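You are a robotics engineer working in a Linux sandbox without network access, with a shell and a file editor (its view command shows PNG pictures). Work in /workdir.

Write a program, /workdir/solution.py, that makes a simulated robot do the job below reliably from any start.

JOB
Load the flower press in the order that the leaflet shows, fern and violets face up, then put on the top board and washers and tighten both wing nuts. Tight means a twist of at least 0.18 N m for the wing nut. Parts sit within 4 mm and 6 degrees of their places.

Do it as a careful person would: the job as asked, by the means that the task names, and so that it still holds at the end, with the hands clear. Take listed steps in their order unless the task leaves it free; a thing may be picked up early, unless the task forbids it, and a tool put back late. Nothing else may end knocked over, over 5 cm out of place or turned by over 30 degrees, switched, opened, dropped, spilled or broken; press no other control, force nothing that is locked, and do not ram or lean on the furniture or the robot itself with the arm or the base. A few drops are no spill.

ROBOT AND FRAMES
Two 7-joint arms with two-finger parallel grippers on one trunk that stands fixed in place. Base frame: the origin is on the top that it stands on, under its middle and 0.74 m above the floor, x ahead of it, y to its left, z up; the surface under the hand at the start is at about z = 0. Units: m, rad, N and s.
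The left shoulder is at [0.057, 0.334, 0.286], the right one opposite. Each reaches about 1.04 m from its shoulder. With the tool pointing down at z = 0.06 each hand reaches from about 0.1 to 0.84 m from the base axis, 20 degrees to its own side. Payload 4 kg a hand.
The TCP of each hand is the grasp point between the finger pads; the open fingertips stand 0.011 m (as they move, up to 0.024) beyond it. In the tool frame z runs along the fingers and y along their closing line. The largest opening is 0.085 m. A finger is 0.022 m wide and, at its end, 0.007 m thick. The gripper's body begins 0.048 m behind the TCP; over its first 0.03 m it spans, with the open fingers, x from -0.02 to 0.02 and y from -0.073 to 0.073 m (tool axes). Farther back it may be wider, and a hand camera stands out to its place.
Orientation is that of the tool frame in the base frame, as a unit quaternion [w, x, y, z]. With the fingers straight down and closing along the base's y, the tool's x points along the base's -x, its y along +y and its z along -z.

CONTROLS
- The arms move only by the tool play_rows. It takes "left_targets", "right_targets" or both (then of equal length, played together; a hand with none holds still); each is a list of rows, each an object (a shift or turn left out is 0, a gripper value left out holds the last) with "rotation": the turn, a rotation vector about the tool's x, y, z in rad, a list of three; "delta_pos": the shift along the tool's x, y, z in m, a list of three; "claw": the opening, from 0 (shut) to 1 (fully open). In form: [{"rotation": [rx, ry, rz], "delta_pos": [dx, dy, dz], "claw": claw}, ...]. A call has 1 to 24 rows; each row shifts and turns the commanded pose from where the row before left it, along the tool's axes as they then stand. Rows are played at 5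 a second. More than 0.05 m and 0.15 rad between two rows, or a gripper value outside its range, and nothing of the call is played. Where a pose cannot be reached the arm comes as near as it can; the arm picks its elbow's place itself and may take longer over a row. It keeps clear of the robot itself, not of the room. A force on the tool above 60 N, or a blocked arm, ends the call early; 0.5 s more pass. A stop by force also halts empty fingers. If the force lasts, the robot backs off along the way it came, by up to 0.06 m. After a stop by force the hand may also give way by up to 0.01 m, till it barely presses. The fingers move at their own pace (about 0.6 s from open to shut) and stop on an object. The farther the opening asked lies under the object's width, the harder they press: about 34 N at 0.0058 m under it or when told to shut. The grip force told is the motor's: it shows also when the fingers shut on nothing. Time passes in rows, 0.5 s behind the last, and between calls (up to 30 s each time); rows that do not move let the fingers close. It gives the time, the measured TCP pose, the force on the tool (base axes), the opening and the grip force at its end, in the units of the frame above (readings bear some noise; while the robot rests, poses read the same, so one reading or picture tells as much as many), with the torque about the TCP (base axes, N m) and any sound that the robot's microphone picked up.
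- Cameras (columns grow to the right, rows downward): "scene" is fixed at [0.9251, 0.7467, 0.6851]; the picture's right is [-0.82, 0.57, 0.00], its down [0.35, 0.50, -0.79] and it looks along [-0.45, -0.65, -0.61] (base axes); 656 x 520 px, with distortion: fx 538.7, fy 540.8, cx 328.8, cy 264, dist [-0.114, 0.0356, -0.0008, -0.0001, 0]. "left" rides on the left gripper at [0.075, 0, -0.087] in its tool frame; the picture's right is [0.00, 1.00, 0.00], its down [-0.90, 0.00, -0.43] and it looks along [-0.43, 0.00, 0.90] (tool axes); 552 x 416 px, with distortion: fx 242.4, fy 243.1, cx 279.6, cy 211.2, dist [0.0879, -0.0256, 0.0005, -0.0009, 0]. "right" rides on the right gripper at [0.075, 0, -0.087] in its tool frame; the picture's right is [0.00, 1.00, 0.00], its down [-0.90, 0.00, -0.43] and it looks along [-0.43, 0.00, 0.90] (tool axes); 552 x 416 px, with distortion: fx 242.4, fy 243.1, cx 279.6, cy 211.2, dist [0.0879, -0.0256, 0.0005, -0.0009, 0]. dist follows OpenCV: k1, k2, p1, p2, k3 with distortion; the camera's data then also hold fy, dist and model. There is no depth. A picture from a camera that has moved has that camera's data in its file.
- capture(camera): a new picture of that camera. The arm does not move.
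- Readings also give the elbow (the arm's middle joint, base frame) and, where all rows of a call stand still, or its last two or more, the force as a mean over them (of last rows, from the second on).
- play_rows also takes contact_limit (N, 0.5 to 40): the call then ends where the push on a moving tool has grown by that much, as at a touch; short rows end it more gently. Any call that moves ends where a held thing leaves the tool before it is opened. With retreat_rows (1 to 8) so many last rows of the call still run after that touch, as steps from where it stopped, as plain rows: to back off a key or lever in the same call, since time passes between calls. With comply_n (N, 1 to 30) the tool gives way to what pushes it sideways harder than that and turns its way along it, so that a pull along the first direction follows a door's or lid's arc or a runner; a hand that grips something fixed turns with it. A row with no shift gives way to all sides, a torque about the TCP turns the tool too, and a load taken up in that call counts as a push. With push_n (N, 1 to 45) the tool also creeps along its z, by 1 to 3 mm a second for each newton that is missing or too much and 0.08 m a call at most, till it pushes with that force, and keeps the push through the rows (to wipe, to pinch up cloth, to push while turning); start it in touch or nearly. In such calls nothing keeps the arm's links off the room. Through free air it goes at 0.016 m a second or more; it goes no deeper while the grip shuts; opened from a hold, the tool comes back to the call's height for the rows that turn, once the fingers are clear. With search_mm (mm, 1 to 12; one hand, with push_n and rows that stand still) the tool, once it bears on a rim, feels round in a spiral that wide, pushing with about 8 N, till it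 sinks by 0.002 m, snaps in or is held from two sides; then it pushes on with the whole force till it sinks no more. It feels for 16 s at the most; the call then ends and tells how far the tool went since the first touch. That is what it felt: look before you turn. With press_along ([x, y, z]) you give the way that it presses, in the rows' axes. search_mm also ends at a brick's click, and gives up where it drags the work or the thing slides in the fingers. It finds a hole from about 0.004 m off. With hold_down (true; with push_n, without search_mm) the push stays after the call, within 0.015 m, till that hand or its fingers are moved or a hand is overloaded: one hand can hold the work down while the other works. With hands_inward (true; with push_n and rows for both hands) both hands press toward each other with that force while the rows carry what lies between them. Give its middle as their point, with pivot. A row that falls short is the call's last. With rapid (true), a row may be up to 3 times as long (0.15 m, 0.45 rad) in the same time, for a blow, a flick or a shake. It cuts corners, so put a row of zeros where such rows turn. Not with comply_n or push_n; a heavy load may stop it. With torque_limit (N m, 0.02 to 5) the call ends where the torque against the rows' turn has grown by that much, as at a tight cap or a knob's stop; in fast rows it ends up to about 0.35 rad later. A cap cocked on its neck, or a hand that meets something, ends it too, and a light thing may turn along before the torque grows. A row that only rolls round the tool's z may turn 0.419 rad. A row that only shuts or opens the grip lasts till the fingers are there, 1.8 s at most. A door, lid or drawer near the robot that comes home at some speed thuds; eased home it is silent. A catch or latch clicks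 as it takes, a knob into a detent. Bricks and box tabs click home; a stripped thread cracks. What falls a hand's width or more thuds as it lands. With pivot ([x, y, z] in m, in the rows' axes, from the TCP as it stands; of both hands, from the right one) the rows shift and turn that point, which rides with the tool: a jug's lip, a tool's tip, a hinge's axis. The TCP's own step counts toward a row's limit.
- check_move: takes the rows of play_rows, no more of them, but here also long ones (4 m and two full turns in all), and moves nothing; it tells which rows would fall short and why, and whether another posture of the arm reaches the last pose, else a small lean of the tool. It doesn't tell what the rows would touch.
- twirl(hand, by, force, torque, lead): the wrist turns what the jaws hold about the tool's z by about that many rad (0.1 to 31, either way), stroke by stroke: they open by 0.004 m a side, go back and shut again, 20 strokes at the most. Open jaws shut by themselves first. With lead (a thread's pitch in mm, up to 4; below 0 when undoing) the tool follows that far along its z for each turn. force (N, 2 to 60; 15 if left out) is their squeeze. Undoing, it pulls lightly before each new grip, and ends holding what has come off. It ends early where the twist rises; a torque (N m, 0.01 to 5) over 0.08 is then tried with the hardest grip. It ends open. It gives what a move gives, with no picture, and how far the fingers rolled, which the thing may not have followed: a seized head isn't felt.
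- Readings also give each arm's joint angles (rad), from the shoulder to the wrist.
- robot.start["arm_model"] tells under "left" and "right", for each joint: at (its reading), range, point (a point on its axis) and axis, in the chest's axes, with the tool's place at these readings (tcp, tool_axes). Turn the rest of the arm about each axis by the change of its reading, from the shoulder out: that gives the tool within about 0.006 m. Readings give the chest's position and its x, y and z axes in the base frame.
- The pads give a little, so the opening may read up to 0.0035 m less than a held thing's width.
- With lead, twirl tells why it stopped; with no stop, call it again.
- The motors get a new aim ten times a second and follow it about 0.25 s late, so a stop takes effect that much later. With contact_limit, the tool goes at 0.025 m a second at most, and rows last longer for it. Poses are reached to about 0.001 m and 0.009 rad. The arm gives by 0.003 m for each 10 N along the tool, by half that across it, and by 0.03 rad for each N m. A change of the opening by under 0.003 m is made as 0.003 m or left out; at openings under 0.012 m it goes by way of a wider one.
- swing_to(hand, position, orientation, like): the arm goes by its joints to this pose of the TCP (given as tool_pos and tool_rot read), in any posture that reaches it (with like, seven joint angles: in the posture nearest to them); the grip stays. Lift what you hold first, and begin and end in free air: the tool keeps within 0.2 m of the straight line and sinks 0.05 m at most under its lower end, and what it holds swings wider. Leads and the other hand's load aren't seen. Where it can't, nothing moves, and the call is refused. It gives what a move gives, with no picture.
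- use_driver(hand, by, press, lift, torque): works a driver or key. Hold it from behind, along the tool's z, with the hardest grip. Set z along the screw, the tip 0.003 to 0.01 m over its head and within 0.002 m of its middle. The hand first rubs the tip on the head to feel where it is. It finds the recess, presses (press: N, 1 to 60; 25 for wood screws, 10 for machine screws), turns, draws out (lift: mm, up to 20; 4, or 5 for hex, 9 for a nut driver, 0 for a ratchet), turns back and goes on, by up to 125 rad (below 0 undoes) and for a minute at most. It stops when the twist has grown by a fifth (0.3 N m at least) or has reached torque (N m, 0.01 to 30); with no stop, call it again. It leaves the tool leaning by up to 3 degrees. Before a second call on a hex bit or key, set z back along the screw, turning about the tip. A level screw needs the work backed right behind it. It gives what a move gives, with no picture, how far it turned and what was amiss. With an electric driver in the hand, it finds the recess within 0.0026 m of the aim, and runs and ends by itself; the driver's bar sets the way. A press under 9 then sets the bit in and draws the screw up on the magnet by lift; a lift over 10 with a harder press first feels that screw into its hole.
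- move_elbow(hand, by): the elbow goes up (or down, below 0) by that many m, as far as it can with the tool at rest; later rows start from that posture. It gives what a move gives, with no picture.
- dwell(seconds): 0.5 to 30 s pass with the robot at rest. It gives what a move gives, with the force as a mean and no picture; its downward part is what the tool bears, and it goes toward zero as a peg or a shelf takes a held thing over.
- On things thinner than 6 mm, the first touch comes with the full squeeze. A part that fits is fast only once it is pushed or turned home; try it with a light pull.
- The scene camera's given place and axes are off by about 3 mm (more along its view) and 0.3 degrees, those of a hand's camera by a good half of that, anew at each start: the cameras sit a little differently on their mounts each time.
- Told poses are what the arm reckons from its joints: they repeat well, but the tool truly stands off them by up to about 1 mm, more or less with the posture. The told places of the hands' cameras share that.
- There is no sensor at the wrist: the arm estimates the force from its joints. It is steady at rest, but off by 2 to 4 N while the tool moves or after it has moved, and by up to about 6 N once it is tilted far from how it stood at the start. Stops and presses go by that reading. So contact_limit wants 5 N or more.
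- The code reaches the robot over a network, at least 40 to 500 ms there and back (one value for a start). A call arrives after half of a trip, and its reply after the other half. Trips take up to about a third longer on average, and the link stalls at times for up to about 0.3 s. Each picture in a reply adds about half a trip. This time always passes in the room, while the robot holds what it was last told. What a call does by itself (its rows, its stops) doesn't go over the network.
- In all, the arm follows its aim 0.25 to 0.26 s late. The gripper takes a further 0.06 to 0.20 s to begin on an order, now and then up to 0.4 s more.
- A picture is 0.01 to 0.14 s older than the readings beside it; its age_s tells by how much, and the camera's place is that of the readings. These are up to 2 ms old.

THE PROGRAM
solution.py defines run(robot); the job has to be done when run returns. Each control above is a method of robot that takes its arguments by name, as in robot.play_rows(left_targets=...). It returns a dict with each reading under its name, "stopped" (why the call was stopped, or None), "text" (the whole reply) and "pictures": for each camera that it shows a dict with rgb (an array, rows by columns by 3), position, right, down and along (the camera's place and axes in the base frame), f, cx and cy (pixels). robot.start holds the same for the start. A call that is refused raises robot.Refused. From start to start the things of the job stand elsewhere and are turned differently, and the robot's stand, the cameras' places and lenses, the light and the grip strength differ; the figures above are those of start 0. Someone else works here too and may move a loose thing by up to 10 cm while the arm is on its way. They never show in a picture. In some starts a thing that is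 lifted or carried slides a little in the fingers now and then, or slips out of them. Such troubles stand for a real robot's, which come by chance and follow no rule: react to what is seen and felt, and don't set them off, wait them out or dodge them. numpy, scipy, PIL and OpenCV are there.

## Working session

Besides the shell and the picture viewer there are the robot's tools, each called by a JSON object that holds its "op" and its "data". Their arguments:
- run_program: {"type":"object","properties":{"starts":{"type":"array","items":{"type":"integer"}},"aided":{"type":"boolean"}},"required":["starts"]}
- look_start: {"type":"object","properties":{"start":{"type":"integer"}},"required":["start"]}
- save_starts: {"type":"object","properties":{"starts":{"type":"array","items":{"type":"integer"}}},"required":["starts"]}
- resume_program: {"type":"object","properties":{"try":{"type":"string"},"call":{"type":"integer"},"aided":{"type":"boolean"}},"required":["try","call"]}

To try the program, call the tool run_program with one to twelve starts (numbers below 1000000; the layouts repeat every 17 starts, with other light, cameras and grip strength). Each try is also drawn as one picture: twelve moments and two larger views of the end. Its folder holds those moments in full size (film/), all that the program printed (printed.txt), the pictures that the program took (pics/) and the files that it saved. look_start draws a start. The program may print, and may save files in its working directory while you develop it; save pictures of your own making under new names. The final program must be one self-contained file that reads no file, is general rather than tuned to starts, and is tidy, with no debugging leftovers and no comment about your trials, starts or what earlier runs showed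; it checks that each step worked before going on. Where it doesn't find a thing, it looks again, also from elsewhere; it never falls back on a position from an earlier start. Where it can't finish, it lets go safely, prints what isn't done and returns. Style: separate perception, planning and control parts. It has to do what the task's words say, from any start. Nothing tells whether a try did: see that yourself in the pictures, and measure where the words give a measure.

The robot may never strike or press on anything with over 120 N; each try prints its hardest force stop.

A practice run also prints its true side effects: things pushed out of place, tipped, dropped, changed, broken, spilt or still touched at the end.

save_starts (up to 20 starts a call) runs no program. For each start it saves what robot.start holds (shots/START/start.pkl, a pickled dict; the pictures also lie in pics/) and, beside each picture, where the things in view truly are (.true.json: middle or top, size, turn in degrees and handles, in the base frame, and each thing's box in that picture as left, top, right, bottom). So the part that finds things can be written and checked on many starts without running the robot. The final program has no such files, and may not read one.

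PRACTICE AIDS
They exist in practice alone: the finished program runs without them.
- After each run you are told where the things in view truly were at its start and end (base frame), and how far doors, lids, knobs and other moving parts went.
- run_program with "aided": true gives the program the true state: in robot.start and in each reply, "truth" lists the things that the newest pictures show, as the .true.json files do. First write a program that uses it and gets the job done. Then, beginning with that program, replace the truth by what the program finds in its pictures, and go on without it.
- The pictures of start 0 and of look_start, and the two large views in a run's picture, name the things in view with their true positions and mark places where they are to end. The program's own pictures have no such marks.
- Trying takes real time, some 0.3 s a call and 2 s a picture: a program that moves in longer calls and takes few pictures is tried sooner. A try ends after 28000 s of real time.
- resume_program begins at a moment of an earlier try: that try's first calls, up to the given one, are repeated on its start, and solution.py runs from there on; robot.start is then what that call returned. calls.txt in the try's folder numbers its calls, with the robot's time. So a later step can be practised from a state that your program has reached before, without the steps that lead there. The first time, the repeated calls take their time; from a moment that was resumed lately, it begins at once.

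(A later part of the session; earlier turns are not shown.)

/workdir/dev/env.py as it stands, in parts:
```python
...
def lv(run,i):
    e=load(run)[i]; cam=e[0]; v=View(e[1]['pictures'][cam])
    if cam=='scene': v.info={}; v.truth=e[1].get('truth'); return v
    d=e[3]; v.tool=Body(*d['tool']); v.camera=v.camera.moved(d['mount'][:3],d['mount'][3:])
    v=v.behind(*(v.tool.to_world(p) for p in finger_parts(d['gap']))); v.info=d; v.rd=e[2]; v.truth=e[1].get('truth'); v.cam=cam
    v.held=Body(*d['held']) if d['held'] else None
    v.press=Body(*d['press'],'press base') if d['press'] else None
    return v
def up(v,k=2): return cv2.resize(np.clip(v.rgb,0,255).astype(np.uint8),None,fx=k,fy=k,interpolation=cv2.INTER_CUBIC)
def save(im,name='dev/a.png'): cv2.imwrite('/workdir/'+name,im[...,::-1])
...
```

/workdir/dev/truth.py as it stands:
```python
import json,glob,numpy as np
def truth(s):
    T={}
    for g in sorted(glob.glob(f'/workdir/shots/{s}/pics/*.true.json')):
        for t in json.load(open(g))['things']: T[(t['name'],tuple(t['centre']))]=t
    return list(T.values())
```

{"op": "run_program", "data": {"starts": [13,4,5,12], "aided": true}}

```text
start 13: the program ran to its end; ended at 405 s after 258 calls; force stops 0; side effects: none; picture: runs/040_start13/film.png
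truly, at the start (base frame, m): press base middle [0.445, 0.021, 0.032], turned 45.0 degrees; vent card middle [0.375, -0.248, 0.016], turned 41.0 degrees; fern blotter middle [0.603, 0.183, 0.015], turned 43.0 degrees; cover blotter middle [0.266, -0.125, 0.015], turned 41.0 degrees; vent card middle [0.212, -0.063, 0.016], turned 41.0 degrees; violet blotter middle [0.321, -0.186, 0.015], turned 41.0 degrees; cover blotter middle [0.714, 0.062, 0.015], turned 43.0 degrees; vent card middle [0.659, 0.122, 0.016], turned 43.0 degrees; top board middle [0.547, 0.243, 0.02], turned 43.0 degrees; washer middle [0.166, -0.214, 0.015], turned 41.0 degrees; washer middle [0.702, 0.273, 0.015], turned 43.0 degrees; wing nut middle [0.207, -0.277, 0.012], turned 117.0 degrees; wing nut middle [0.756, 0.214, 0.016], turned 133.0 degrees; flower press leaflet middle [0.235, 0.207, 0.133], turned 43.0 degrees; right sheet rack middle [0.65, 0.17, 0.009], turned 43.0 degrees; left sheet rack middle [0.274, -0.173, 0.009], turned 41.0 degrees
truly, at the end (base frame, m): press base middle [0.446, 0.021, 0.032], turned 45.0 degrees; vent card middle [0.375, -0.248, 0.016], turned 41.0 degrees; fern blotter middle [0.446, 0.021, 0.024], turned 45.0 degrees; cover blotter middle [0.446, 0.021, 0.026], turned -135.0 degrees; vent card middle [0.446, 0.02, 0.022], turned 45.0 degrees; violet blotter middle [0.321, -0.186, 0.015], turned 41.0 degrees; cover blotter middle [0.714, 0.062, 0.015], turned 43.0 degrees; vent card middle [0.671, 0.111, 0.017], turned 60.0 degrees; top board middle [0.547, 0.243, 0.02], turned 43.0 degrees; washer middle [0.166, -0.214, 0.015], turned 41.0 degrees; washer middle [0.702, 0.273, 0.015], turned 43.0 degrees; wing nut middle [0.207, -0.277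, 0.012], turned 117.0 degrees; wing nut middle [0.756, 0.214, 0.016], turned 133.0 degrees
Trouble: injected drop.
Trouble: the fingers did not shut on it squarely.
Trouble: the fern blotter slipped out of the left hand.
Trouble: the fingers did not shut on it squarely.
Giving up, as end of test. Not done: loading the layers and the top board, finding the washers and the wing nuts, putting on the washers, putting on the wing nuts, tightening the wing nuts.
robot time 405.1 cpu 17 pics 43

start 4: the program ran to its end; ended at 399 s after 280 calls; force stops 0; side effects: none; picture: runs/040_start4/film.png
truly, at the start (base frame, m): press base middle [0.45, -0.02, 0.032], turned 90.0 degrees; vent card middle [0.608, -0.248, 0.016], turned 94.0 degrees; fern blotter middle [0.418, 0.235, 0.015], turned 83.0 degrees; cover blotter middle [0.444, -0.26, 0.015], turned 94.0 degrees; vent card middle [0.362, -0.266, 0.016], turned 94.0 degrees; violet blotter middle [0.526, -0.254, 0.015], turned 94.0 degrees; cover blotter middle [0.581, 0.216, 0.015], turned 83.0 degrees; vent card middle [0.499, 0.226, 0.016], turned 83.0 degrees; top board middle [0.336, 0.245, 0.02], turned 83.0 degrees; washer middle [0.455, -0.394, 0.015], turned 94.0 degrees; washer middle [0.434, 0.368, 0.015], turned 83.0 degrees; wing nut middle [0.525, -0.402, 0.013], turned -34.0 degrees; wing nut middle [0.514, 0.359, 0.016], turned 173.0 degrees; right sheet rack middle [0.462, 0.256, 0.009], turned 83.0 degrees; left sheet rack middle [0.487, -0.283, 0.009], turned 94.0 degrees; flower press leaflet middle [0.169, -0.026, 0.133], turned 89.0 degrees
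truly, at the end (base frame, m): press base middle [0.45, -0.02, 0.032], turned 90.0 degrees; vent card middle [0.45, -0.021, 0.022], turned 90.0 degrees; fern blotter middle [0.45, -0.02, 0.024], turned -90.0 degrees; cover blotter middle [0.449, -0.02, 0.026], turned 90.0 degrees; vent card middle [0.39, -0.021, 0.012], turned 90.0 degrees; violet blotter middle [0.526, -0.254, 0.015], turned 94.0 degrees; cover blotter middle [0.581, 0.216, 0.015], turned 83.0 degrees; vent card middle [0.499, 0.226, 0.016], turned 83.0 degrees; top board middle [0.336, 0.245, 0.02], turned 83.0 degrees; washer middle [0.455, -0.394, 0.015], turned 94.0 degrees; washer middle [0.434, 0.368, 0.015], turned 83.0 degrees; wing nut middle [0.527, -0.403, 0.012], turned -35.0 degrees; wing nut middle [0.514, 0.359, 0.016], turned 173.0 degrees
Trouble: injected drop.
Trouble: injected turn.
Trouble: the fern blotter lay face down and had to be turned over.
Giving up, as end of test. Not done: loading the layers and the top board, finding the washers and the wing nuts, putting on the washers, putting on the wing nuts, tightening the wing nuts.
robot time 398.6 cpu 20 pics 44

start 5: the program ran to its end; ended at 672 s after 406 calls; force stops 0; side effects: none; picture: runs/040_start5/film.png
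truly, at the start (base frame, m): press base middle [0.418, -0.006, 0.032], turned 112.0 degrees; vent card middle [0.353, -0.261, 0.016], turned 43.0 degrees; fern blotter middle [0.599, 0.203, 0.015], turned 48.0 degrees; cover blotter middle [0.242, -0.141, 0.015], turned 43.0 degrees; vent card middle [0.186, -0.08, 0.016], turned 43.0 degrees; violet blotter middle [0.298, -0.201, 0.015], turned 43.0 degrees; cover blotter middle [0.722, 0.094, 0.015], turned 48.0 degrees; vent card middle [0.66, 0.149, 0.016], turned 48.0 degrees; top board middle [0.538, 0.258, 0.02], turned 48.0 degrees; washer middle [0.144, -0.233, 0.015], turned 43.0 degrees; washer middle [0.689, 0.303, 0.015], turned 48.0 degrees; wing nut middle [0.199, -0.291, 0.016], turned 133.0 degrees; wing nut middle [0.749, 0.249, 0.016], turned 138.0 degrees; right sheet rack middle [0.647, 0.195, 0.009], turned 48.0 degrees; flower press leaflet middle [0.227, 0.2, 0.133], turned 42.0 degrees; left sheet rack middle [0.251, -0.188, 0.009], turned 43.0 degrees
truly, at the end (base frame, m): press base middle [0.419, -0.006, 0.032], turned 112.0 degrees; vent card middle [0.353, -0.26, 0.016], turned 43.0 degrees; fern blotter middle [0.42, -0.006, 0.024], turned -68.0 degrees; cover blotter middle [0.419, -0.006, 0.026], turned 112.0 degrees; vent card middle [0.418, -0.006, 0.022], turned -68.0 degrees; violet blotter middle [0.298, -0.2, 0.015], turned 43.0 degrees; cover blotter middle [0.722, 0.094, 0.015], turned 48.0 degrees; vent card middle [0.66, 0.149, 0.016], turned 48.0 degrees; top board middle [0.538, 0.258, 0.02], turned 48.0 degrees; washer middle [0.144, -0.233, 0.015], turned 43.0 degrees; washer middle [0.689, 0.303, 0.015], turned 48.0 degrees; wing nut middle [0.199, -0.291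, 0.016], turned 133.0 degrees; wing nut middle [0.749, 0.249, 0.016], turned 138.0 degrees
Trouble: injected drop.
Trouble: the fern blotter slipped out of the left hand.
Trouble: the fingers met something.
Trouble: the next part is nowhere to be seen or out of reach.
Trouble: the fern blotter slipped out of the right hand.
Trouble: the fingers did not shut on it squarely.
Trouble: the fern blotter does not sit in the fingers as it should.
Trouble: the cover blotter slipped out of the left hand.
Giving up, as end of test. Not done: loading the layers and the top board, finding the washers and the wing nuts, putting on the washers, putting on the wing nuts, tightening the wing nuts.
robot time 672.2 cpu 39 pics 79

start 12: the program ran to its end; ended at 1200 s after 745 calls; force stops 0; side effects: none; picture: runs/040_start12/film.png
truly, at the start (base frame, m): press base middle [0.486, -0.013, 0.032], turned 3.0 degrees; vent card middle [0.636, -0.22, 0.016], turned 85.0 degrees; fern blotter middle [0.489, 0.236, 0.015], turned 93.0 degrees; cover blotter middle [0.472, -0.206, 0.015], turned 85.0 degrees; vent card middle [0.391, -0.199, 0.016], turned 85.0 degrees; violet blotter middle [0.554, -0.213, 0.015], turned 85.0 degrees; cover blotter middle [0.653, 0.245, 0.015], turned 93.0 degrees; vent card middle [0.571, 0.24, 0.016], turned 93.0 degrees; top board middle [0.407, 0.231, 0.02], turned 93.0 degrees; washer middle [0.462, -0.339, 0.015], turned 85.0 degrees; washer middle [0.482, 0.369, 0.015], turned 93.0 degrees; wing nut middle [0.51, -0.358, 0.013], turned -25.0 degrees; wing nut middle [0.562, 0.374, 0.016], turned -177.0 degrees; left sheet rack middle [0.511, -0.235, 0.009], turned 85.0 degrees; flower press leaflet middle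 [0.219, -0.012, 0.133], turned 92.0 degrees; right sheet rack middle [0.528, 0.264, 0.009], turned 93.0 degrees
truly, at the end (base frame, m): press base middle [0.486, -0.013, 0.032], turned 3.0 degrees; vent card middle [0.486, -0.013, 0.022], turned -176.0 degrees; fern blotter middle [0.491, -0.06, 0.017], turned 1.0 degrees; cover blotter middle [0.473, -0.206, 0.015], turned 85.0 degrees; vent card middle [0.49, -0.077, 0.005], turned -177.0 degrees; violet blotter middle [0.554, -0.213, 0.015], turned 85.0 degrees; cover blotter middle [0.653, 0.245, 0.015], turned 93.0 degrees; vent card middle [0.571, 0.24, 0.016], turned 93.0 degrees; top board middle [0.407, 0.231, 0.02], turned 93.0 degrees; washer middle [0.462, -0.339, 0.015], turned 85.0 degrees; washer middle [0.482, 0.369, 0.015], turned 93.0 degrees; wing nut middle [0.512, -0.358, 0.013], turned -25.0 degrees; wing nut middle [0.562, 0.374, 0.016], turned -177.0 degrees
Trouble: injected drop.
Trouble: injected drop.
Trouble: the next part is nowhere to be seen or out of reach.
Trouble: the next part is nowhere to be seen or out of reach.
Trouble: the next part is nowhere to be seen or out of reach.
Trouble: the next part is nowhere to be seen or out of reach.
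Trouble: the next part is nowhere to be seen or out of reach.
Trouble: the next part is nowhere to be seen or out of reach.
Trouble: the fingers met something.
Trouble: the next part is nowhere to be seen or out of reach.
Trouble: the next part is nowhere to be seen or out of reach.
Trouble: the next part is nowhere to be seen or out of reach.
Trouble: the fingers met something.
Trouble: the fingers met something.
Trouble: the next part is nowhere to be seen or out of reach.
Giving up, as a step failed 14 times. Not done: loading the layers and the top board, finding the washers and the wing nuts, putting on the washers, putting on the wing nuts, tightening the wing nuts.
robot time 1199.8 cpu 99 pics 197
```

```bash
cd /workdir; for s in 4 13 12; do echo == $s; awk '/INJECTED/{f=1} f' runs/040_start$s/trace.txt | grep -E "INJ|examine_layer|!!|note_stacked|stop|drag |close_on|take_over|set_down" | cut -c1-220 | head -$([ $s = 12 ] && echo 34 || echo 18); done
```

```text
== 4
  63.6 w   85 INJECTED vent card [392.5 -19.1  20. ] 0.028
  63.6 w   85 !! load_layer False vent card Trouble injected drop
  65.5 w   88 note_stacked V6 vent card -> False 
  77.1 w  105 examine_layer <vent card [385. -25.  10.] y90.0 t0.0 r0 s0.68> -> <vent card [389.2 -19.3  13.6] y89.9 t27.8 r-1 s0.96> 
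 103.4 w  142 drag left [388.5 -20.6  37.2][390.   0.   0.] [341.7 -47.6  37.2][390.   0.   0.] -> None [351.5 -43.3  84.3][30.1  0.  -0. ]
 108.5 w  150 examine_layer <vent card [355.7 -39.5  13.2] y89.9 t27.8 r-1 s1.00> -> <vent card [387.9 -21.1  14.8] y89.8 t27.5 r-2 s0.89> 
 193.8 w  254 close_on right Grasp([ 608.8 -246.7   30. ][94.3  0.  -0. ] feel=False c0) <vent card [ 608.8 -246.7   16.5] y94.3 t0.0 r0 s1.00> -> None gap 0.05 F 21.4 J [ 0.3  0.9  0.4  1.4 -0.4  0.9 -1.4]
 210.0 w  289 note_stacked V26 vent card -> True 
 222.1 w  306 close_on right Grasp([418.6 236.1  30.2][83.5  0.  -0. ] feel=False c0) <fern blotter [418.6 236.1  15.7] y83.5 t0.0 r0 s1.00> -> None gap 0.05 F 20.4 J [ 1.2  1.1  0.4  0.9 -0.4  1.2 -2.5]
 244.7 w  349 take_over left [600.3 191.1 253.3][90.9 68.6 -0.9] 0.0500 -> None 
 265.4 w  392 set_down left [411.7 179.7  28.2][ 83.5 -43.1   0.4] -> None 
 265.4 w  392 !! load_layer False fern blotter Trouble injected turn
 267.3 w  395 note_stacked V30 fern blotter -> False 
 278.6 w  410 close_on left Grasp([416.9 223.8  29.6][83.2 -0.1 -0.2] feel=False c0) <fern blotter [416.8 223.8  15.1] y-96.8 t0.9 r-0 s1.00> -> None gap 0.05 F 21.2 J [ 0.4  0.6  0.1  2.1 -0.2  0.4  1.6]
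 298.1 w  450 take_over right [ 599.4 -191.1  252.3][-90.1  69.   -0.1] 0.0500 -> None 
 322.2 w  502 set_down right [ 364.9 -319.5   26.8][ 93.8 -42.5  -0.8] -> None 
 322.2 w  502 !! load_layer True fern blotter Trouble the fern blotter lay face down and had to be turned over
 333.6 w  517 note_stacked V35 fern blotter -> False 
== 13
  83.1 w  109 INJECTED vent card [485.8 -19.6  20. ] 0.028
  83.1 w  109 !! load_layer False vent card Trouble injected drop
  84.8 w  112 note_stacked V6 vent card -> False 
  99.2 w  131 examine_layer <vent card [520. -15.  45.] y40.0 t0.0 r0 s0.82> -> <vent card [486.9 -20.4  13. ] y44.9 t24.4 r0 s1.00> 
 125.2 w  161 !! close_on right Grasp([495.4 -18.9  35.7][ 53.4  17.6 -25.7] feel=True c101) <vent card [486.5 -19.9  13.3] y45.0 t24.4 r0 s0.88> BadGrip the fingers did not shut on it squarely
 125.2 w  161 !! lift  BadGrip the fingers did not shut on it squarely
 125.2 w  161 !! load_layer True vent card BadGrip the fingers did not shut on it squarely
 138.2 w  177 note_stacked V12 vent card -> False 
 154.1 w  198 examine_layer <vent card [530. -60.  10.] y50.0 t0.0 r0 s0.94> -> <vent card [523.7 -64.1   3. ] y48.3 t0.0 r0 s0.85> 
 172.3 w  224     stop stopped in row 13 (left hand): the held thing left the tool; the commanded pose is now the measured one
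 179.1 w  229 close_on left Grasp([518.9 -69.3  24.5][-131.9   19.5   -0. ] feel=True c93) <vent card [523.6 -64.    3. ] y48.1 t0.0 r0 s0.94> -> None gap 0.05 F 16.5 J [ 1.1  1.1  0.6  1.2 -0.2  1.  -1.6]
 228.2 w  336 note_stacked V23 vent card -> True 
 241.6 w  354 close_on left Grasp([603.6 182.2  30.2][-137.1    0.    -0. ] feel=False c0) <fern blotter [603.6 182.2  15.7] y42.9 t0.0 r0 s1.00> -> None gap 0.05 F 27.4 J [ 0.3  0.9  0.   1.4 -0.   0.8 -1. ]
 243.0 w  362     stop stopped in row 5 (left hand): the held thing left the tool; the commanded pose is now the measured one
 245.4 w  362 !! begin  Trouble the fern blotter slipped out of the left hand
 245.4 w  362 !! load_layer False fern blotter Trouble the fern blotter slipped out of the left hand
 247.2 w  366 note_stacked V25 fern blotter -> False 
 261.4 w  384 examine_layer <fern blotter [550.  20.  45.] y50.0 t0.0 r0 s0.84> -> <fern blotter [521.1  19.6  15.3] y50.3 t26.5 r3 s1.00> 
== 12
  67.1 w   90 INJECTED vent card [490.  -67.9  20. ] 0.028
  67.1 w   90 !! load_layer False vent card Trouble injected drop
  69.4 w   93 note_stacked V6 vent card -> False 
  83.7 w  112 examine_layer <vent card [495. -75.  10.] y0.0 t0.0 r0 s0.89> -> <vent card [490.3 -75.4   6.5] y3.8 t5.8 r-1 s0.94> 
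  83.7 w  113 !! begin  NoWay no arm can get there
  83.7 w  113 !! work_free <vent card [490.3 -75.4   6.5] y3.8 t5.8 r-1 s0.94> NoWay no arm can get there
 150.5 w  193 close_on right Grasp([ 636.1 -219.1   30.7][85.  0. -0.] feel=False c0) <vent card [ 636.1 -219.1   17.2] y85.0 t0.0 r0 s1.00> -> None gap 0.05 F 42.2 J [ 0.2  0.9 -0.   1.3  0.   0.9 -1.9]
 171.3 w  235 note_stacked V22 vent card -> True 
 190.3 w  259 close_on left Grasp([488.3 235.   30.3][93.4  0.  -0. ] feel=False c0) <fern blotter [488.3 235.   15.8] y93.4 t0.0 r0 s1.00> -> None gap 0.05 F 42.7 J [ 0.2  0.7  0.   1.9 -0.1  0.6  1.4]
 200.2 w  278 INJECTED fern blotter [488.5 -47.5  20. ] 0.09
 200.2 w  278 !! load_layer False fern blotter Trouble injected drop
 201.7 w  281 note_stacked V24 fern blotter -> False 
 215.4 w  299 examine_layer <fern blotter [490. -65.  10.] y0.0 t0.0 r0 s0.63> -> <fern blotter [491.6 -58.3  14.8] y1.4 t29.6 r-0 s0.62> 
 215.4 w  299 !! begin  NoWay no arm can get there
 215.4 w  299 !! work_free <fern blotter [491.6 -58.3  14.8] y1.4 t29.6 r-0 s0.62> NoWay no arm can get there
 268.1 w  363 !! load_layer True fern blotter Trouble the next part is nowhere to be seen or out of reach
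 282.4 w  380 note_stacked V38 fern blotter -> False 
 296.1 w  398 examine_layer <fern blotter [490. -65.  10.] y0.0 t0.0 r0 s0.63> -> <fern blotter [490.6 -60.4  14.7] y1.6 t29.6 r0 s0.60> 
 296.1 w  398 !! begin  NoWay no arm can get there
 296.1 w  398 !! work_free <fern blotter [490.6 -60.4  14.7] y1.6 t29.6 r0 s0.60> NoWay no arm can get there
 331.1 w  438 !! examine_layer <fern blotter [785. 390.  45.] y0.0 t0.0 r0 s0.62> NotThere no fern blotter lies where one was expected
 366.7 w  483 !! load_layer True fern blotter Trouble the next part is nowhere to be seen or out of reach
 372.4 w  490 note_stacked V54 fern blotter -> False 
 387.1 w  509 examine_layer <fern blotter [490. -65.  10.] y0.0 t0.0 r0 s0.63> -> <fern blotter [491.9 -58.4  14.8] y1.6 t29.6 r0 s0.60> 
 387.1 w  509 !! begin  NoWay no arm can get there
 387.1 w  509 !! work_free <fern blotter [491.9 -58.4  14.8] y1.6 t29.6 r0 s0.60> NoWay no arm can get there
 443.6 w  577 !! load_layer True fern blotter Trouble the next part is nowhere to be seen or out of reach
 449.2 w  583 note_stacked V68 fern blotter -> False 
 464.2 w  602 examine_layer <fern blotter [490. -65.  10.] y0.0 t0.0 r0 s0.63> -> <fern blotter [491.6 -58.4  14.8] y1.4 t29.6 r-0 s0.62> 
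 464.2 w  602 !! begin  NoWay no arm can get there
 464.2 w  602 !! work_free <fern blotter [491.6 -58.4  14.8] y1.4 t29.6 r-0 s0.62> NoWay no arm can get there
 489.2 w  634 !! examine_layer <fern blotter [765. 255.  10.] y20.0 t0.0 r0 s0.65> NotThere no fern blotter lies where one was expected
 495.1 w  643 !! examine_layer <fern blotter [770. 250.  45.] y15.0 t0.0 r0 s0.53> NotThere no fern blotter lies where one was expected
 539.2 w  697 !! examine_layer <fern blotter [ 785. -115.   45.] y50.0 t0.0 r0 s0.56> NotThere no fern blotter lies where one was expected
```

```bash
cd /workdir; sed -n '/^  77.1/,/^ 193.8/p' runs/040_start4/trace.txt | cut -c1-200 | head -24; echo;  awk '/INJECTED/{f=1} f' runs/040_start13/trace.txt | grep -E "INJ|examine_layer|!!|note_stacked|stop|drag |close_on|take_over|set_down" | cut -c1-220 | tail -n +19; echo; awk '/INJECTED/{f=1} f' runs/040_start5/trace.txt | grep -E "INJ|examine_layer|!!|note_stacked|stop|drag |close_on|take_over|set_down" | grep -v "!! lift\|!! load_l"| cut -c1-220
```

```text
  77.1 w  105 find_fallen (V8,V9) <leaflet [261.6 -30.5   0. ] y89.1 t60.0 r0 s0.89> <vent card [385. -25.  10.] y90.0 t0.0 r0 s0.68> -> <vent card [389.2 -19.3  13.6] y89.9 t27.8 r-1 s0.96> 
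  77.1 w  105 examine_layer <vent card [385. -25.  10.] y90.0 t0.0 r0 s0.68> -> <vent card [389.2 -19.3  13.6] y89.9 t27.8 r-1 s0.96> 
  89.3 w  117 begin  -> Opt(left [382.8 -74.1 121.9][ 99.2 -16.2  29. ] c147) 
  93.2 w  123 begin  -> Opt(left [388.5 -20.6  97.2][390.   0.   0.] c30) 
  96.3 w  128 lower left [388.5 -20.6  25.2][390.   0.   0.] -> 0.0179 err [ 0.7 -0.6 17.9][ 0.1 -0.1  0.3] F[0.1, -1.3, 2.9]
 103.4 w  142 drag left [388.5 -20.6  37.2][390.   0.   0.] [341.7 -47.6  37.2][390.   0.   0.] -> None [351.5 -43.3  84.3][30.1  0.  -0. ]
 103.4 w  142 work_free <vent card [388.5 -20.6  13.2] y89.9 t27.8 r-1 s1.00> -> None 
 103.4 w  144     move_elbow None 
 106.3 w  145 begin  -> Opt(left [347.6  23.  184.2][404.9  11.5   0. ] c0) 
 108.5 w  150 find_fallen (V11,V12) <leaflet [261.6 -30.5   0. ] y89.1 t60.0 r0 s0.89> <vent card [355.7 -39.5  13.2] y89.9 t27.8 r-1 s1.00> -> <vent card [387.9 -21.1  14.8] y89.8 t27.5 r-2 s0.89> 
 108.5 w  150 examine_layer <vent card [355.7 -39.5  13.2] y89.9 t27.8 r-1 s1.00> -> <vent card [387.9 -21.1  14.8] y89.8 t27.5 r-2 s0.89> 
 117.7 w  160 begin  -> Opt(left [381.6 -27.7 121.7][-81.   15.3 -28.5] c100) 
 117.7 w  163     move_elbow None 
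 122.5 w  165 begin  -> Opt(left [392.4  22.1 287.4][270.   11.5   0. ] c2) 
 124.7 w  169 begin  -> Opt(left [220.3  35.2 287.4][240.   11.5   0. ] c2) 
 133.3 w  180 begin  -> Opt(right [ 450.  -360.7  287.4][90.  11.5  0. ] c2) 
 136.1 w  184 begin  -> Opt(right [ 638.1 -107.2  262.5][60.  -5.7  0. ] c8) 
 143.7 w  193 begin  -> Opt(left [429.7 355.2 287.4][300.   11.5   0. ] c2) 
 150.9 w  202 begin  -> Opt(left [ 200.  -291.2  288.8][90.  25.2  0. ] c3) 
 150.9 w  205     move_elbow None 
 165.7 w  218 begin  -> Opt(right [261.9 212.8 262.5][120.   -5.7   0. ] c8) 
 170.6 w  224 begin  -> Opt(right [ 685.6 -295.1  288.8][120.   25.2   0. ] c3) 
 177.8 w  233 begin  -> Opt(left [685.6 295.1 288.8][240.   25.2   0. ] c3) 
 185.2 w  242 begin  -> Opt(right [ 605.5 -250.6  115.5][94.  0. -0.] c0) 

 279.6 w  410     stop stopped in row 8 (left hand): the held thing left the tool; the commanded pose is now the measured one
 288.1 w  417 !! close_on left Grasp([521.8   9.4  36.6][-138.9   20.1   28.2] feel=True c97) <fern blotter [521.7  19.3  15. ] y50.2 t26.5 r3 s1.00> BadGrip the fingers did not shut on it squarely
 288.1 w  417 !! lift  BadGrip the fingers did not shut on it squarely
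 288.1 w  417 !! load_layer True fern blotter BadGrip the fingers did not shut on it squarely
 300.5 w  433 note_stacked V31 fern blotter -> False 
 315.3 w  453 examine_layer <fern blotter [550.  20.  45.] y50.0 t0.0 r0 s0.84> -> <fern blotter [520.8  19.8  16.1] y50.5 t27.0 r3 s1.00> 
 328.1 w  478     stop stopped in row 13 (left hand): the held thing left the tool; the commanded pose is now the measured one
 335.2 w  485 close_on left Grasp([521.1   9.5  36.8][-138.7   20.2   28.7] feel=True c94) <fern blotter [520.9  19.5  16. ] y50.5 t27.0 r3 s1.00> -> None gap 0.05 F 18.1 J [ 0.8  1.3  0.2  0.7  0.2  1.7 -1.6]
 359.9 w  537 note_stacked V38 fern blotter -> True 
 375.9 w  557 close_on left Grasp([ 266.8 -124.8   30.8][-138.5    0.    -0. ] feel=False c0) <cover blotter [ 266.8 -124.8   16.3] y41.5 t0.0 r0 s1.00> -> None gap 0.05 F 27.8 J [ 1.2  0.8  0.1  1.7 -0.1  0.7 -1.8]
 397.5 w  600 note_stacked V42 cover blotter -> True 

  76.2 w  101 INJECTED vent card [477.1  18.8  20. ] 0.02
  79.0 w  106 note_stacked V6 vent card -> False 
  93.2 w  123 examine_layer <vent card [495.  20.  10.] y110.0 t0.0 r0 s0.91> -> <vent card [477.1  18.3   3. ] y112.9 t0.0 r0 s0.83> 
 110.9 w  154 drag right [477.1  18.3  27. ][135.   0.   0.] [515.3  56.5  27. ][135.   0.   0.] -> None [515.2  55.8  79.2][-224.8   -0.1   -0.1]
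 116.4 w  163 examine_layer <vent card [503.9  45.    3. ] y112.9 t0.0 r0 s0.83> -> <vent card [510.2  51.2   3. ] y112.9 t0.0 r0 s0.86> 
 136.9 w  192 close_on right Grasp([507.5  58.3  24.5][112.9  19.5  -0. ] feel=True c93) <vent card [510.2  51.8   3. ] y112.9 t0.0 r0 s0.96> -> None gap 0.0499 F 42.6 J [ 1.1  1.1  0.5  1.1 -0.2  1.2 -1.9]
 158.5 w  235 note_stacked V15 vent card -> True 
 180.7 w  262 close_on left Grasp([599.5 202.6  30.1][-132.    0.   -0.] feel=False c0) <fern blotter [599.5 202.6  15.6] y48.0 t0.0 r0 s1.00> -> None gap 0.0499 F 42.4 J [ 0.5  0.9  0.5  1.5 -0.6  0.9 -0.7]
 184.4 w  279     stop stopped in row 15 (left hand): the held thing left the tool; the commanded pose is now the measured one
 188.8 w  279 !! begin  Trouble the fern blotter slipped out of the left hand
 191.3 w  284 note_stacked V17 fern blotter -> False 
 206.3 w  304 examine_layer <fern blotter [365. -30.  10.] y115.0 t0.0 r0 s0.54> -> <fern blotter [357.4 -29.3   5. ] y112.1 t7.8 r-0 s0.51> 
 224.3 w  334 drag right [357.4 -29.3  29. ][135.   0.   0.] [319.2   8.9  29. ][135.   0.   0.] -> None [320.5   8.7  79.7][-225.     0.1    0. ]
 228.9 w  342 examine_layer <fern blotter [330.7  -2.5   5. ] y112.1 t7.8 r-0 s0.51> -> <fern blotter [326.8   3.2   4.9] y112.2 t7.8 r-0 s0.60> 
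 241.8 w  358 !! close_on right Grasp([329.    3.4  26.1][112.2   0.   -7.8] feel=True c207) <fern blotter [327.2   2.7   4.9] y112.2 t7.8 r-0 s0.58> Trouble the fingers met something
 258.3 w  378 note_stacked V26 fern blotter -> False 
 274.7 w  399 examine_layer <fern blotter [345.   5.  10.] y110.0 t0.0 r0 s0.88> -> <fern blotter [327.5   1.9   5. ] y112.3 t7.8 r0 s0.58> 
 354.9 w  496 note_stacked V42 fern blotter -> False 
 370.4 w  515 examine_layer <fern blotter [345.   5.  10.] y110.0 t0.0 r0 s0.88> -> <fern blotter [326.6   2.5   0.8] y112.3 t6.3 r-1 s0.92> 
 383.6 w  535 drag right [326.6   2.5  24.8][210.   0.   0.] [317.1  19.   24.8][210.   0.   0.] -> None [318.   18.5  79.9][-150.1   -0.    -0.1]
 388.9 w  544 examine_layer <fern blotter [320.   14.1   0.8] y112.3 t6.3 r-1 s0.92> -> <fern blotter [321.3  14.3   2. ] y112.2 t0.0 r0 s0.94> 
 412.2 w  576 close_on right Grasp([318.9  21.4  24.5][112.3  19.5  -0. ] feel=True c93) <fern blotter [321.6  14.9   2. ] y112.3 t0.0 r0 s1.00> -> None gap 0.0499 F 41.6 J [ 1.3  0.8  0.3  1.7  0.1  0.9 -2.3]
 414.4 w  585     stop stopped in row 6 (right hand): the held thing left the tool; the commanded pose is now the measured one
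 416.8 w  585 !! begin  Trouble the fern blotter slipped out of the right hand
 419.3 w  590 note_stacked V49 fern blotter -> False 
 434.9 w  610 examine_layer <fern blotter [315. -25.  10.] y145.0 t0.0 r0 s0.93> -> <fern blotter [312.5 -28.   15.6] y146.8 t8.0 r-3 s1.00> 
 452.9 w  636 !! close_on left Grasp([311.4 -28.9  32.5][-33.3  -3.   -7.4] feel=False c18) <fern blotter [313.  -27.8  15.6] y146.7 t8.0 r-3 s1.00> BadGrip the fingers did not shut on it squarely
 471.4 w  658 note_stacked V55 fern blotter -> False 
 485.3 w  676 examine_layer <fern blotter [320. -20.  10.] y140.0 t0.0 r0 s0.93> -> <fern blotter [316.2 -22.   15. ] y143.2 t17.7 r-0 s0.73> 
 519.9 w  722 close_on left Grasp([356.6 -56.6  33.1][137.3  18.6  18.7] feel=True c107) <fern blotter [316.7 -21.5  15.2] y143.4 t17.7 r-0 s1.00> -> None gap 0.0493 F 41.9 J [ 1.3  0.7  0.2  1.9  0.8  0.4 -1.2]
 542.0 w  772 !! watch_held left BadGrip the fern blotter does not sit in the fingers as it should
 555.4 w  799 set_down left [ 152.4 -115.    33.4][42.8 13.6  0.8] -> None 
 560.6 w  806 note_stacked V65 fern blotter -> False 
 576.3 w  826 close_on left Grasp([190.9 -77.7  30. ][45.3 -0.2  0.1] feel=False c0) <fern blotter [191.  -77.7  15.5] y45.3 t1.3 r0 s1.00> -> None gap 0.0499 F 42.4 J [ 1.1  0.7 -0.2  1.9  0.2  0.5  0.9]
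 596.4 w  868 note_stacked V69 fern blotter -> True 
 608.6 w  884 close_on left Grasp([ 241.9 -140.7   30.7][42.8  0.  -0. ] feel=False c0) <cover blotter [ 241.9 -140.7   16.2] y42.8 t0.0 r0 s1.00> -> None gap 0.0499 F 43.4 J [ 1.1  0.8 -0.2  1.6  0.2  0.7  1. ]
 610.0 w  892     stop stopped in row 6 (left hand): the held thing left the tool; the commanded pose is now the measured one
 612.3 w  892 !! begin  Trouble the cover blotter slipped out of the left hand
 617.0 w  898 note_stacked V71 cover blotter -> False 
 633.1 w  918 examine_layer <cover blotter [325. -70.  10.] y65.0 t0.0 r0 s0.91> -> <cover blotter [320.2 -73.5  11.2] y72.7 t6.1 r-6 s1.00> 
 647.6 w  936 close_on left Grasp([321.  -71.4  28.5][72.7  6.  -1.2] feel=False c12) <cover blotter [320.3 -72.8  11.1] y72.7 t6.1 r-6 s1.00> -> None gap 0.0499 F 41.8 J [ 1.   0.7  0.1  1.8 -0.3  0.6  1.2]
 666.4 w  971 note_stacked V78 cover blotter -> True 
```

```bash
cd /workdir; cat > /tmp/a.py <<'E'
exec(open('/workdir/dev/env.py').read())
ims=[up(lv(r,i),1) for r,i in (('040_start12',6),('040_start12',9),('040_start12',27),('040_start4',9))]
save(np.vstack([np.hstack(ims[:2]),np.hstack(ims[2:])]))
E
python3 /tmp/a.py
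```

```text
(no output)
```

View /workdir/dev/a.png

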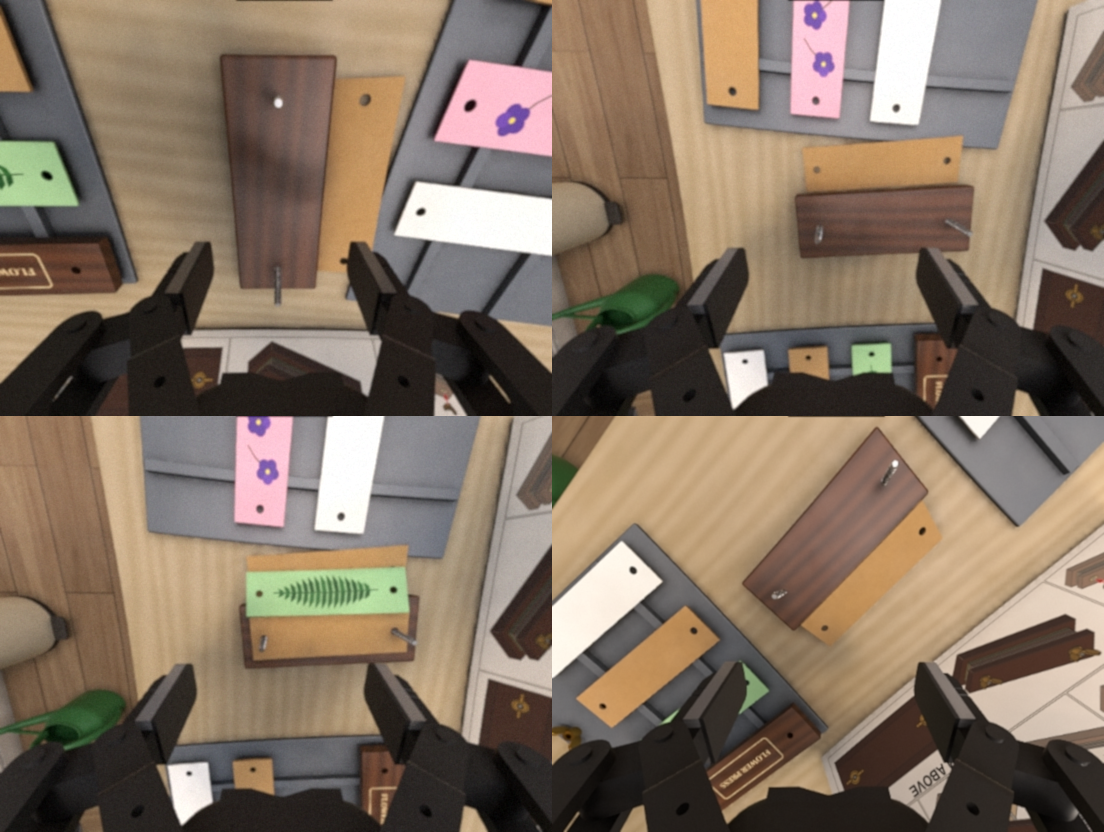

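```bash
cd /workdir; for r in runs/02[5-9]_* runs/03[0-9]_* runs/040_*; do n=$(grep -c "lift  *->" $r/trace.txt 2>/dev/null); k=$(grep -c "slipped out" $r/printed.txt); [ "$n" -gt 4 ] 2>/dev/null && echo -n "${r:5}:$k/$n  "; done; echo; python3 - <<'E'
import re,glob
for f in sorted(glob.glob('/workdir/runs/0[234]*/trace.txt')):
    L=open(f).read().split('\n'); last=None
    for i,l in enumerate(L):
        if ' close_on ' in l and '!!' not in l: last=float(l.split()[0])
        m=re.search(r'!! (load_layer|put_on_stud).* the (.*) slipped',l)
        if m and last:
            nxt=next((x for x in L[i:] if re.search(r' (examine_layer|measure_brass) .*->',x)),'')
            prev=[x for x in L[:i] if 'left the tool' in x][-1]
            print(f[14:26],m.group(2)[:6],'dt %.1f'%(float(l.split()[0])-last),re.search(r'row \d+',prev).group(0),nxt[nxt.find('->')+3:].strip())
E
```

```text
025_start3:0/11  025_start8:0/13  025_start9:1/13  029_start1:0/12  029_start4:0/11  029_start6:0/5  029_start7:2/14  031_start0:0/11  031_start10:0/12  031_start12:5/16  031_start14:0/15  031_start2:0/16  031_start5:0/11  031_start9:2/14  034_start3:0/10  034_start4:0/9  036_start0:1/12  036_start14:0/12  036_start5:3/13  039_start0:4/18  039_start12:0/6  039_start16:8/20  039_start4:3/10  039_start5:1/14  039_start7:0/15  039_start9:1/15  040_start13:1/5  040_start4:0/6  040_start5:3/8  
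025_start5/t fern b dt 4.3 row 8 
025_start9/t cover  dt 2.7 row 5 <washer [431.7 460.3  14.2] y-0.0 t0.0 r0 s0.87>
029_start7/t top bo dt 4.4 row 11 <top board [438.  113.7  37.2] y94.5 t14.7 r-11 s0.93>
031_start12/ fern b dt 5.9 row 8 <fern blotter [496.1 -91.6  22. ] y93.9 t3.5 r3 s1.00>
031_start12/ cover  dt 5.1 row 7 <cover blotter [437.8  71.6  28.3] y87.0 t0.0 r0 s1.00>
031_start12/ violet dt 4.8 row 7 <violet blotter [472.9  70.9  22. ] y97.2 t9.2 r-9 s1.00>
031_start12/ cover  dt 9.0 row 1 <washer [482.1 368.6  14.2] y-0.0 t0.0 r0 s0.89>
031_start12/ wing n dt 1.4 row 3 <wing nut [562.5 373.2   6. ] y3.7 t0.0 r0 s0.80>
031_start9/t fern b dt 4.9 row 6 <fern blotter [414.3 229.7  20.4] y56.0 t29.7 r6 s1.00>
031_start9/t vent c dt 7.2 row 8 <vent card [504.   87.3  34.7] y140.6 t21.0 r21 s0.97>
036_start0/t washer dt 3.1 row 5 <washer [ 427.5 -285.7   14.2] y-0.0 t0.0 r0 s0.89>
036_start5/t vent c dt 444.0 row 3 <vent card [556.7 -56.7   3.4] y53.9 t7.0 r0 s0.93>
036_start5/t washer dt 5.4 row 4 <washer [406.4  -3.2  49.9] y-0.4 t10.7 r-10 s0.77>
036_start5/t washer dt 2.7 row 1 <wing nut [ 199.1 -291.2    6. ] y132.6 t0.0 r0 s0.79>
039_start0/t fern b dt 9.9 row 1 <vent card [450.9  82.2  49.3] y88.9 t13.1 r-13 s0.83>
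039_start0/t vent c dt 9.6 row 12 <vent card [450.9  82.2  49.3] y88.9 t13.1 r-13 s0.83>
039_start0/t top bo dt 2.2 row 1 <top board [361.3 317.6  26. ] y101.4 t0.0 r0 s0.81>
039_start0/t washer dt 3.3 row 7 <washer [366.9 204.1   0. ] y-0.0 t0.0 r0 s0.91>
039_start16/ cover  dt 7.6 row 9 <cover blotter [467.7  32.3  24.5] y82.6 t16.1 r-13 s1.00>
039_start16/ violet dt 3.0 row 4 <violet blotter [ 355.3 -119.1   12.5] y43.2 t7.2 r-7 s1.00>
039_start16/ violet dt 5.3 row 4 <violet blotter [394.6 -32.9  24.1] y19.5 t10.7 r10 s1.00>
039_start16/ top bo dt 3.5 row 7 <top board [418.6 -23.3  43.5] y7.0 t19.1 r16 s0.85>
039_start16/ top bo dt 1.5 row 3 <top board [416.3 -21.1  46.4] y5.6 t17.1 r16 s0.81>
039_start16/ washer dt 52.0 row 3 <washer [446.2  15.1  48.2] y0.0 t0.0 r0 s0.87>
039_start16/ wing n dt 5.7 row 15 <wing nut [538.2  61.7   7. ] y-68.9 t87.3 r-17 s0.94>
039_start4/t cover  dt 3.3 row 6 <cover blotter [506.5 -11.3  14.8] y96.5 t22.1 r3 s1.00>
039_start4/t violet dt 4.5 row 11 <violet blotter [522.8 -15.9  20.7] y1.3 t12.7 r-13 s1.00>
039_start4/t cover  dt 8.3 row 12 <cover blotter [394.6 -12.2  12.3] y89.9 t24.4 r0 s0.75>
039_start5/t washer dt 118.7 row 3 <washer [400.6  40.1  48.2] y0.0 t0.0 r0 s0.84>
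039_start9/t wing n dt 18.0 row 2 <wing nut [367.3 -38.4  10.5] y-119.1 t114.6 r4 s0.92>
040_start13/ fern b dt 3.8 row 5 <fern blotter [521.1  19.6  15.3] y50.3 t26.5 r3 s1.00>
040_start5/t fern b dt 8.1 row 15 <fern blotter [357.4 -29.3   5. ] y112.1 t7.8 r-0 s0.51>
040_start5/t fern b dt 4.6 row 6 <fern blotter [312.5 -28.   15.6] y146.8 t8.0 r-3 s1.00>
040_start5/t cover  dt 3.7 row 6 <cover blotter [320.2 -73.5  11.2] y72.7 t6.1 r-6 s1.00>grep: runs/030_start2/printed.txt: No such file or directory
```

```bash
cd /workdir; grep -E "find_fallen" runs/040_start5/trace.txt | cut -c1-40,105-260; sed -n '/^def recognise_box/,/^def shows/p;/^def fit_box/,/^def /p' src/10_perception.py; cat > /tmp/a.py <<'E'
__name__='x'
exec(open('/workdir/dev/stuck.py').read())
ims=[]
for r,i,n in (('040_start5',20,'fern'),('040_start5',23,'fern'),('040_start5',29,'fern'),('040_start4',13,'vent')):
    v=lv(r,i); ims.append(up(v,1)); print(r,i,[(t['centre'],t.get('yaw'),t.get('tilt')) for t in v.truth if t['name'].startswith(n)])
save(np.vstack([np.hstack(ims[:2]),np.hstack(ims[2:])]))
E
python3 /tmp/a.py
```

```text
  93.2 w  123 find_fallen (V8,V9) <leafl0.  10.] y110.0 t0.0 r0 s0.91> -> <vent card [477.   18.9   3.4] y113.2 t0.0 r0 s0.88> 
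 116.4 w  163 find_fallen (V10,V11) <lea  45.    3. ] y112.9 t0.0 r0 s0.83> -> <vent card [511.   51.3   2.4] y112.9 t9.6 r0 s0.88> 
 206.3 w  304 find_fallen (V19,V20) <lea5. -30.  10.] y115.0 t0.0 r0 s0.54> -> <fern blotter [357.6 -29.8   0.9] y112.2 t0.0 r0 s0.75> 
 228.9 w  342 find_fallen (V21,V22) <lea0.7  -2.5   5. ] y112.1 t7.8 r-0 s0.51> -> <fern blotter [326.7   2.5   0.8] y112.3 t3.4 r-0 s0.92> 
 274.7 w  399 find_fallen (V28,V29) <lea5.   5.  10.] y110.0 t0.0 r0 s0.88> -> <fern blotter [327.3   2.4   1. ] y112.3 t0.0 r0 s1.00> 
 370.4 w  515 find_fallen (V44,V45) <lea5.   5.  10.] y110.0 t0.0 r0 s0.88> -> <fern blotter [326.6   2.5   0.8] y112.3 t6.3 r-1 s0.92> 
 388.9 w  544 find_fallen (V46,V47) <lea0.   14.1   0.8] y112.3 t6.3 r-1 s0.92> -> <fern blotter [320.8  14.6   0.4] y112.2 t7.6 r-1 s0.88> 
 434.9 w  610 find_fallen (V51,V52) <lea5. -25.  10.] y145.0 t0.0 r0 s0.93> -> <fern blotter [312.5 -28.   15.6] y146.8 t8.0 r-3 s1.00> 
 485.3 w  676 find_fallen (V57,V58) <lea0. -20.  10.] y140.0 t0.0 r0 s0.93> -> <fern blotter [315.4 -21.3  15.2] y143.1 t7.6 r-3 s0.95> 
 633.1 w  918 find_fallen (V73,V74) <lea25. -70.  10.] y65.0 t0.0 r0 s0.91> -> <cover blotter [320.2 -73.3  11. ] y72.7 t6.5 r-7 s1.00> 
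def fit_box(views, guess, spread=LYING, reach=0.012):
    """Fits a box to its outline in these views. The score is the part of the outline that was found."""
    body, edges = guess, []
    for stage in (1.0, 0.6, 0.3, 0.1):
        edges = [found for found in (find_edges(view, body, reach * stage) for view in views) if found]
        if not edges:
            return Body(guess.position, guess.axes, guess.kind, 0.0)
        weights = np.concatenate([found.weights for found in edges])
        change = best_change(lambda c: (np.concatenate([found.misses(guess.moved(c[:3], c[3:])) for found in edges]),
                                        weights), spread, 0.4 + 2.5 * stage)
        body = guess.moved(change[:3], change[3:])
    hits = np.concatenate([(np.abs(found.misses(body)) < 1.2) * found.weights for found in edges])
    on_end = np.concatenate([found.on_end for found in edges])
    body.score = min(hits[part].sum() / max(part.sum(), least) for part, least in ((on_end, 8), (~on_end, 14)))
    return body


def find_racks(view, leaflet):
def recognise_box(views, leaflet, guess, spread=LYING, under=()):
    """The box that was last known to be at guess, also if it has been moved a little; else None."""
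    def attempts():
        yield guess
        nearby = find_boxes(views[0], leaflet, guess.kind, guess.position[2], 3, under)
        yield from (box for box in nearby if np.linalg.norm(box.position - guess.position) < 0.14)

    for attempt in attempts():
        box = fit_box(views, attempt, spread)
        if box.score > 0.55 and has_its_colour(views[0], box):
            return box
    return None


def shows_its_print(view, layer):
040_start5 20 [([0.359, -0.03, 0.001], -68.0, 0)]
040_start5 23 [([0.329, 0.002, 0.001], -68.0, 0)]
040_start5 29 [([0.329, 0.002, 0.001], -68.0, 0)]
040_start4 13 [([0.608, -0.248, 0.016], 94.0, 0), ([0.39, -0.021, 0.012], 90.0, 25), ([0.499, 0.226, 0.016], 83.0, 0)]
```

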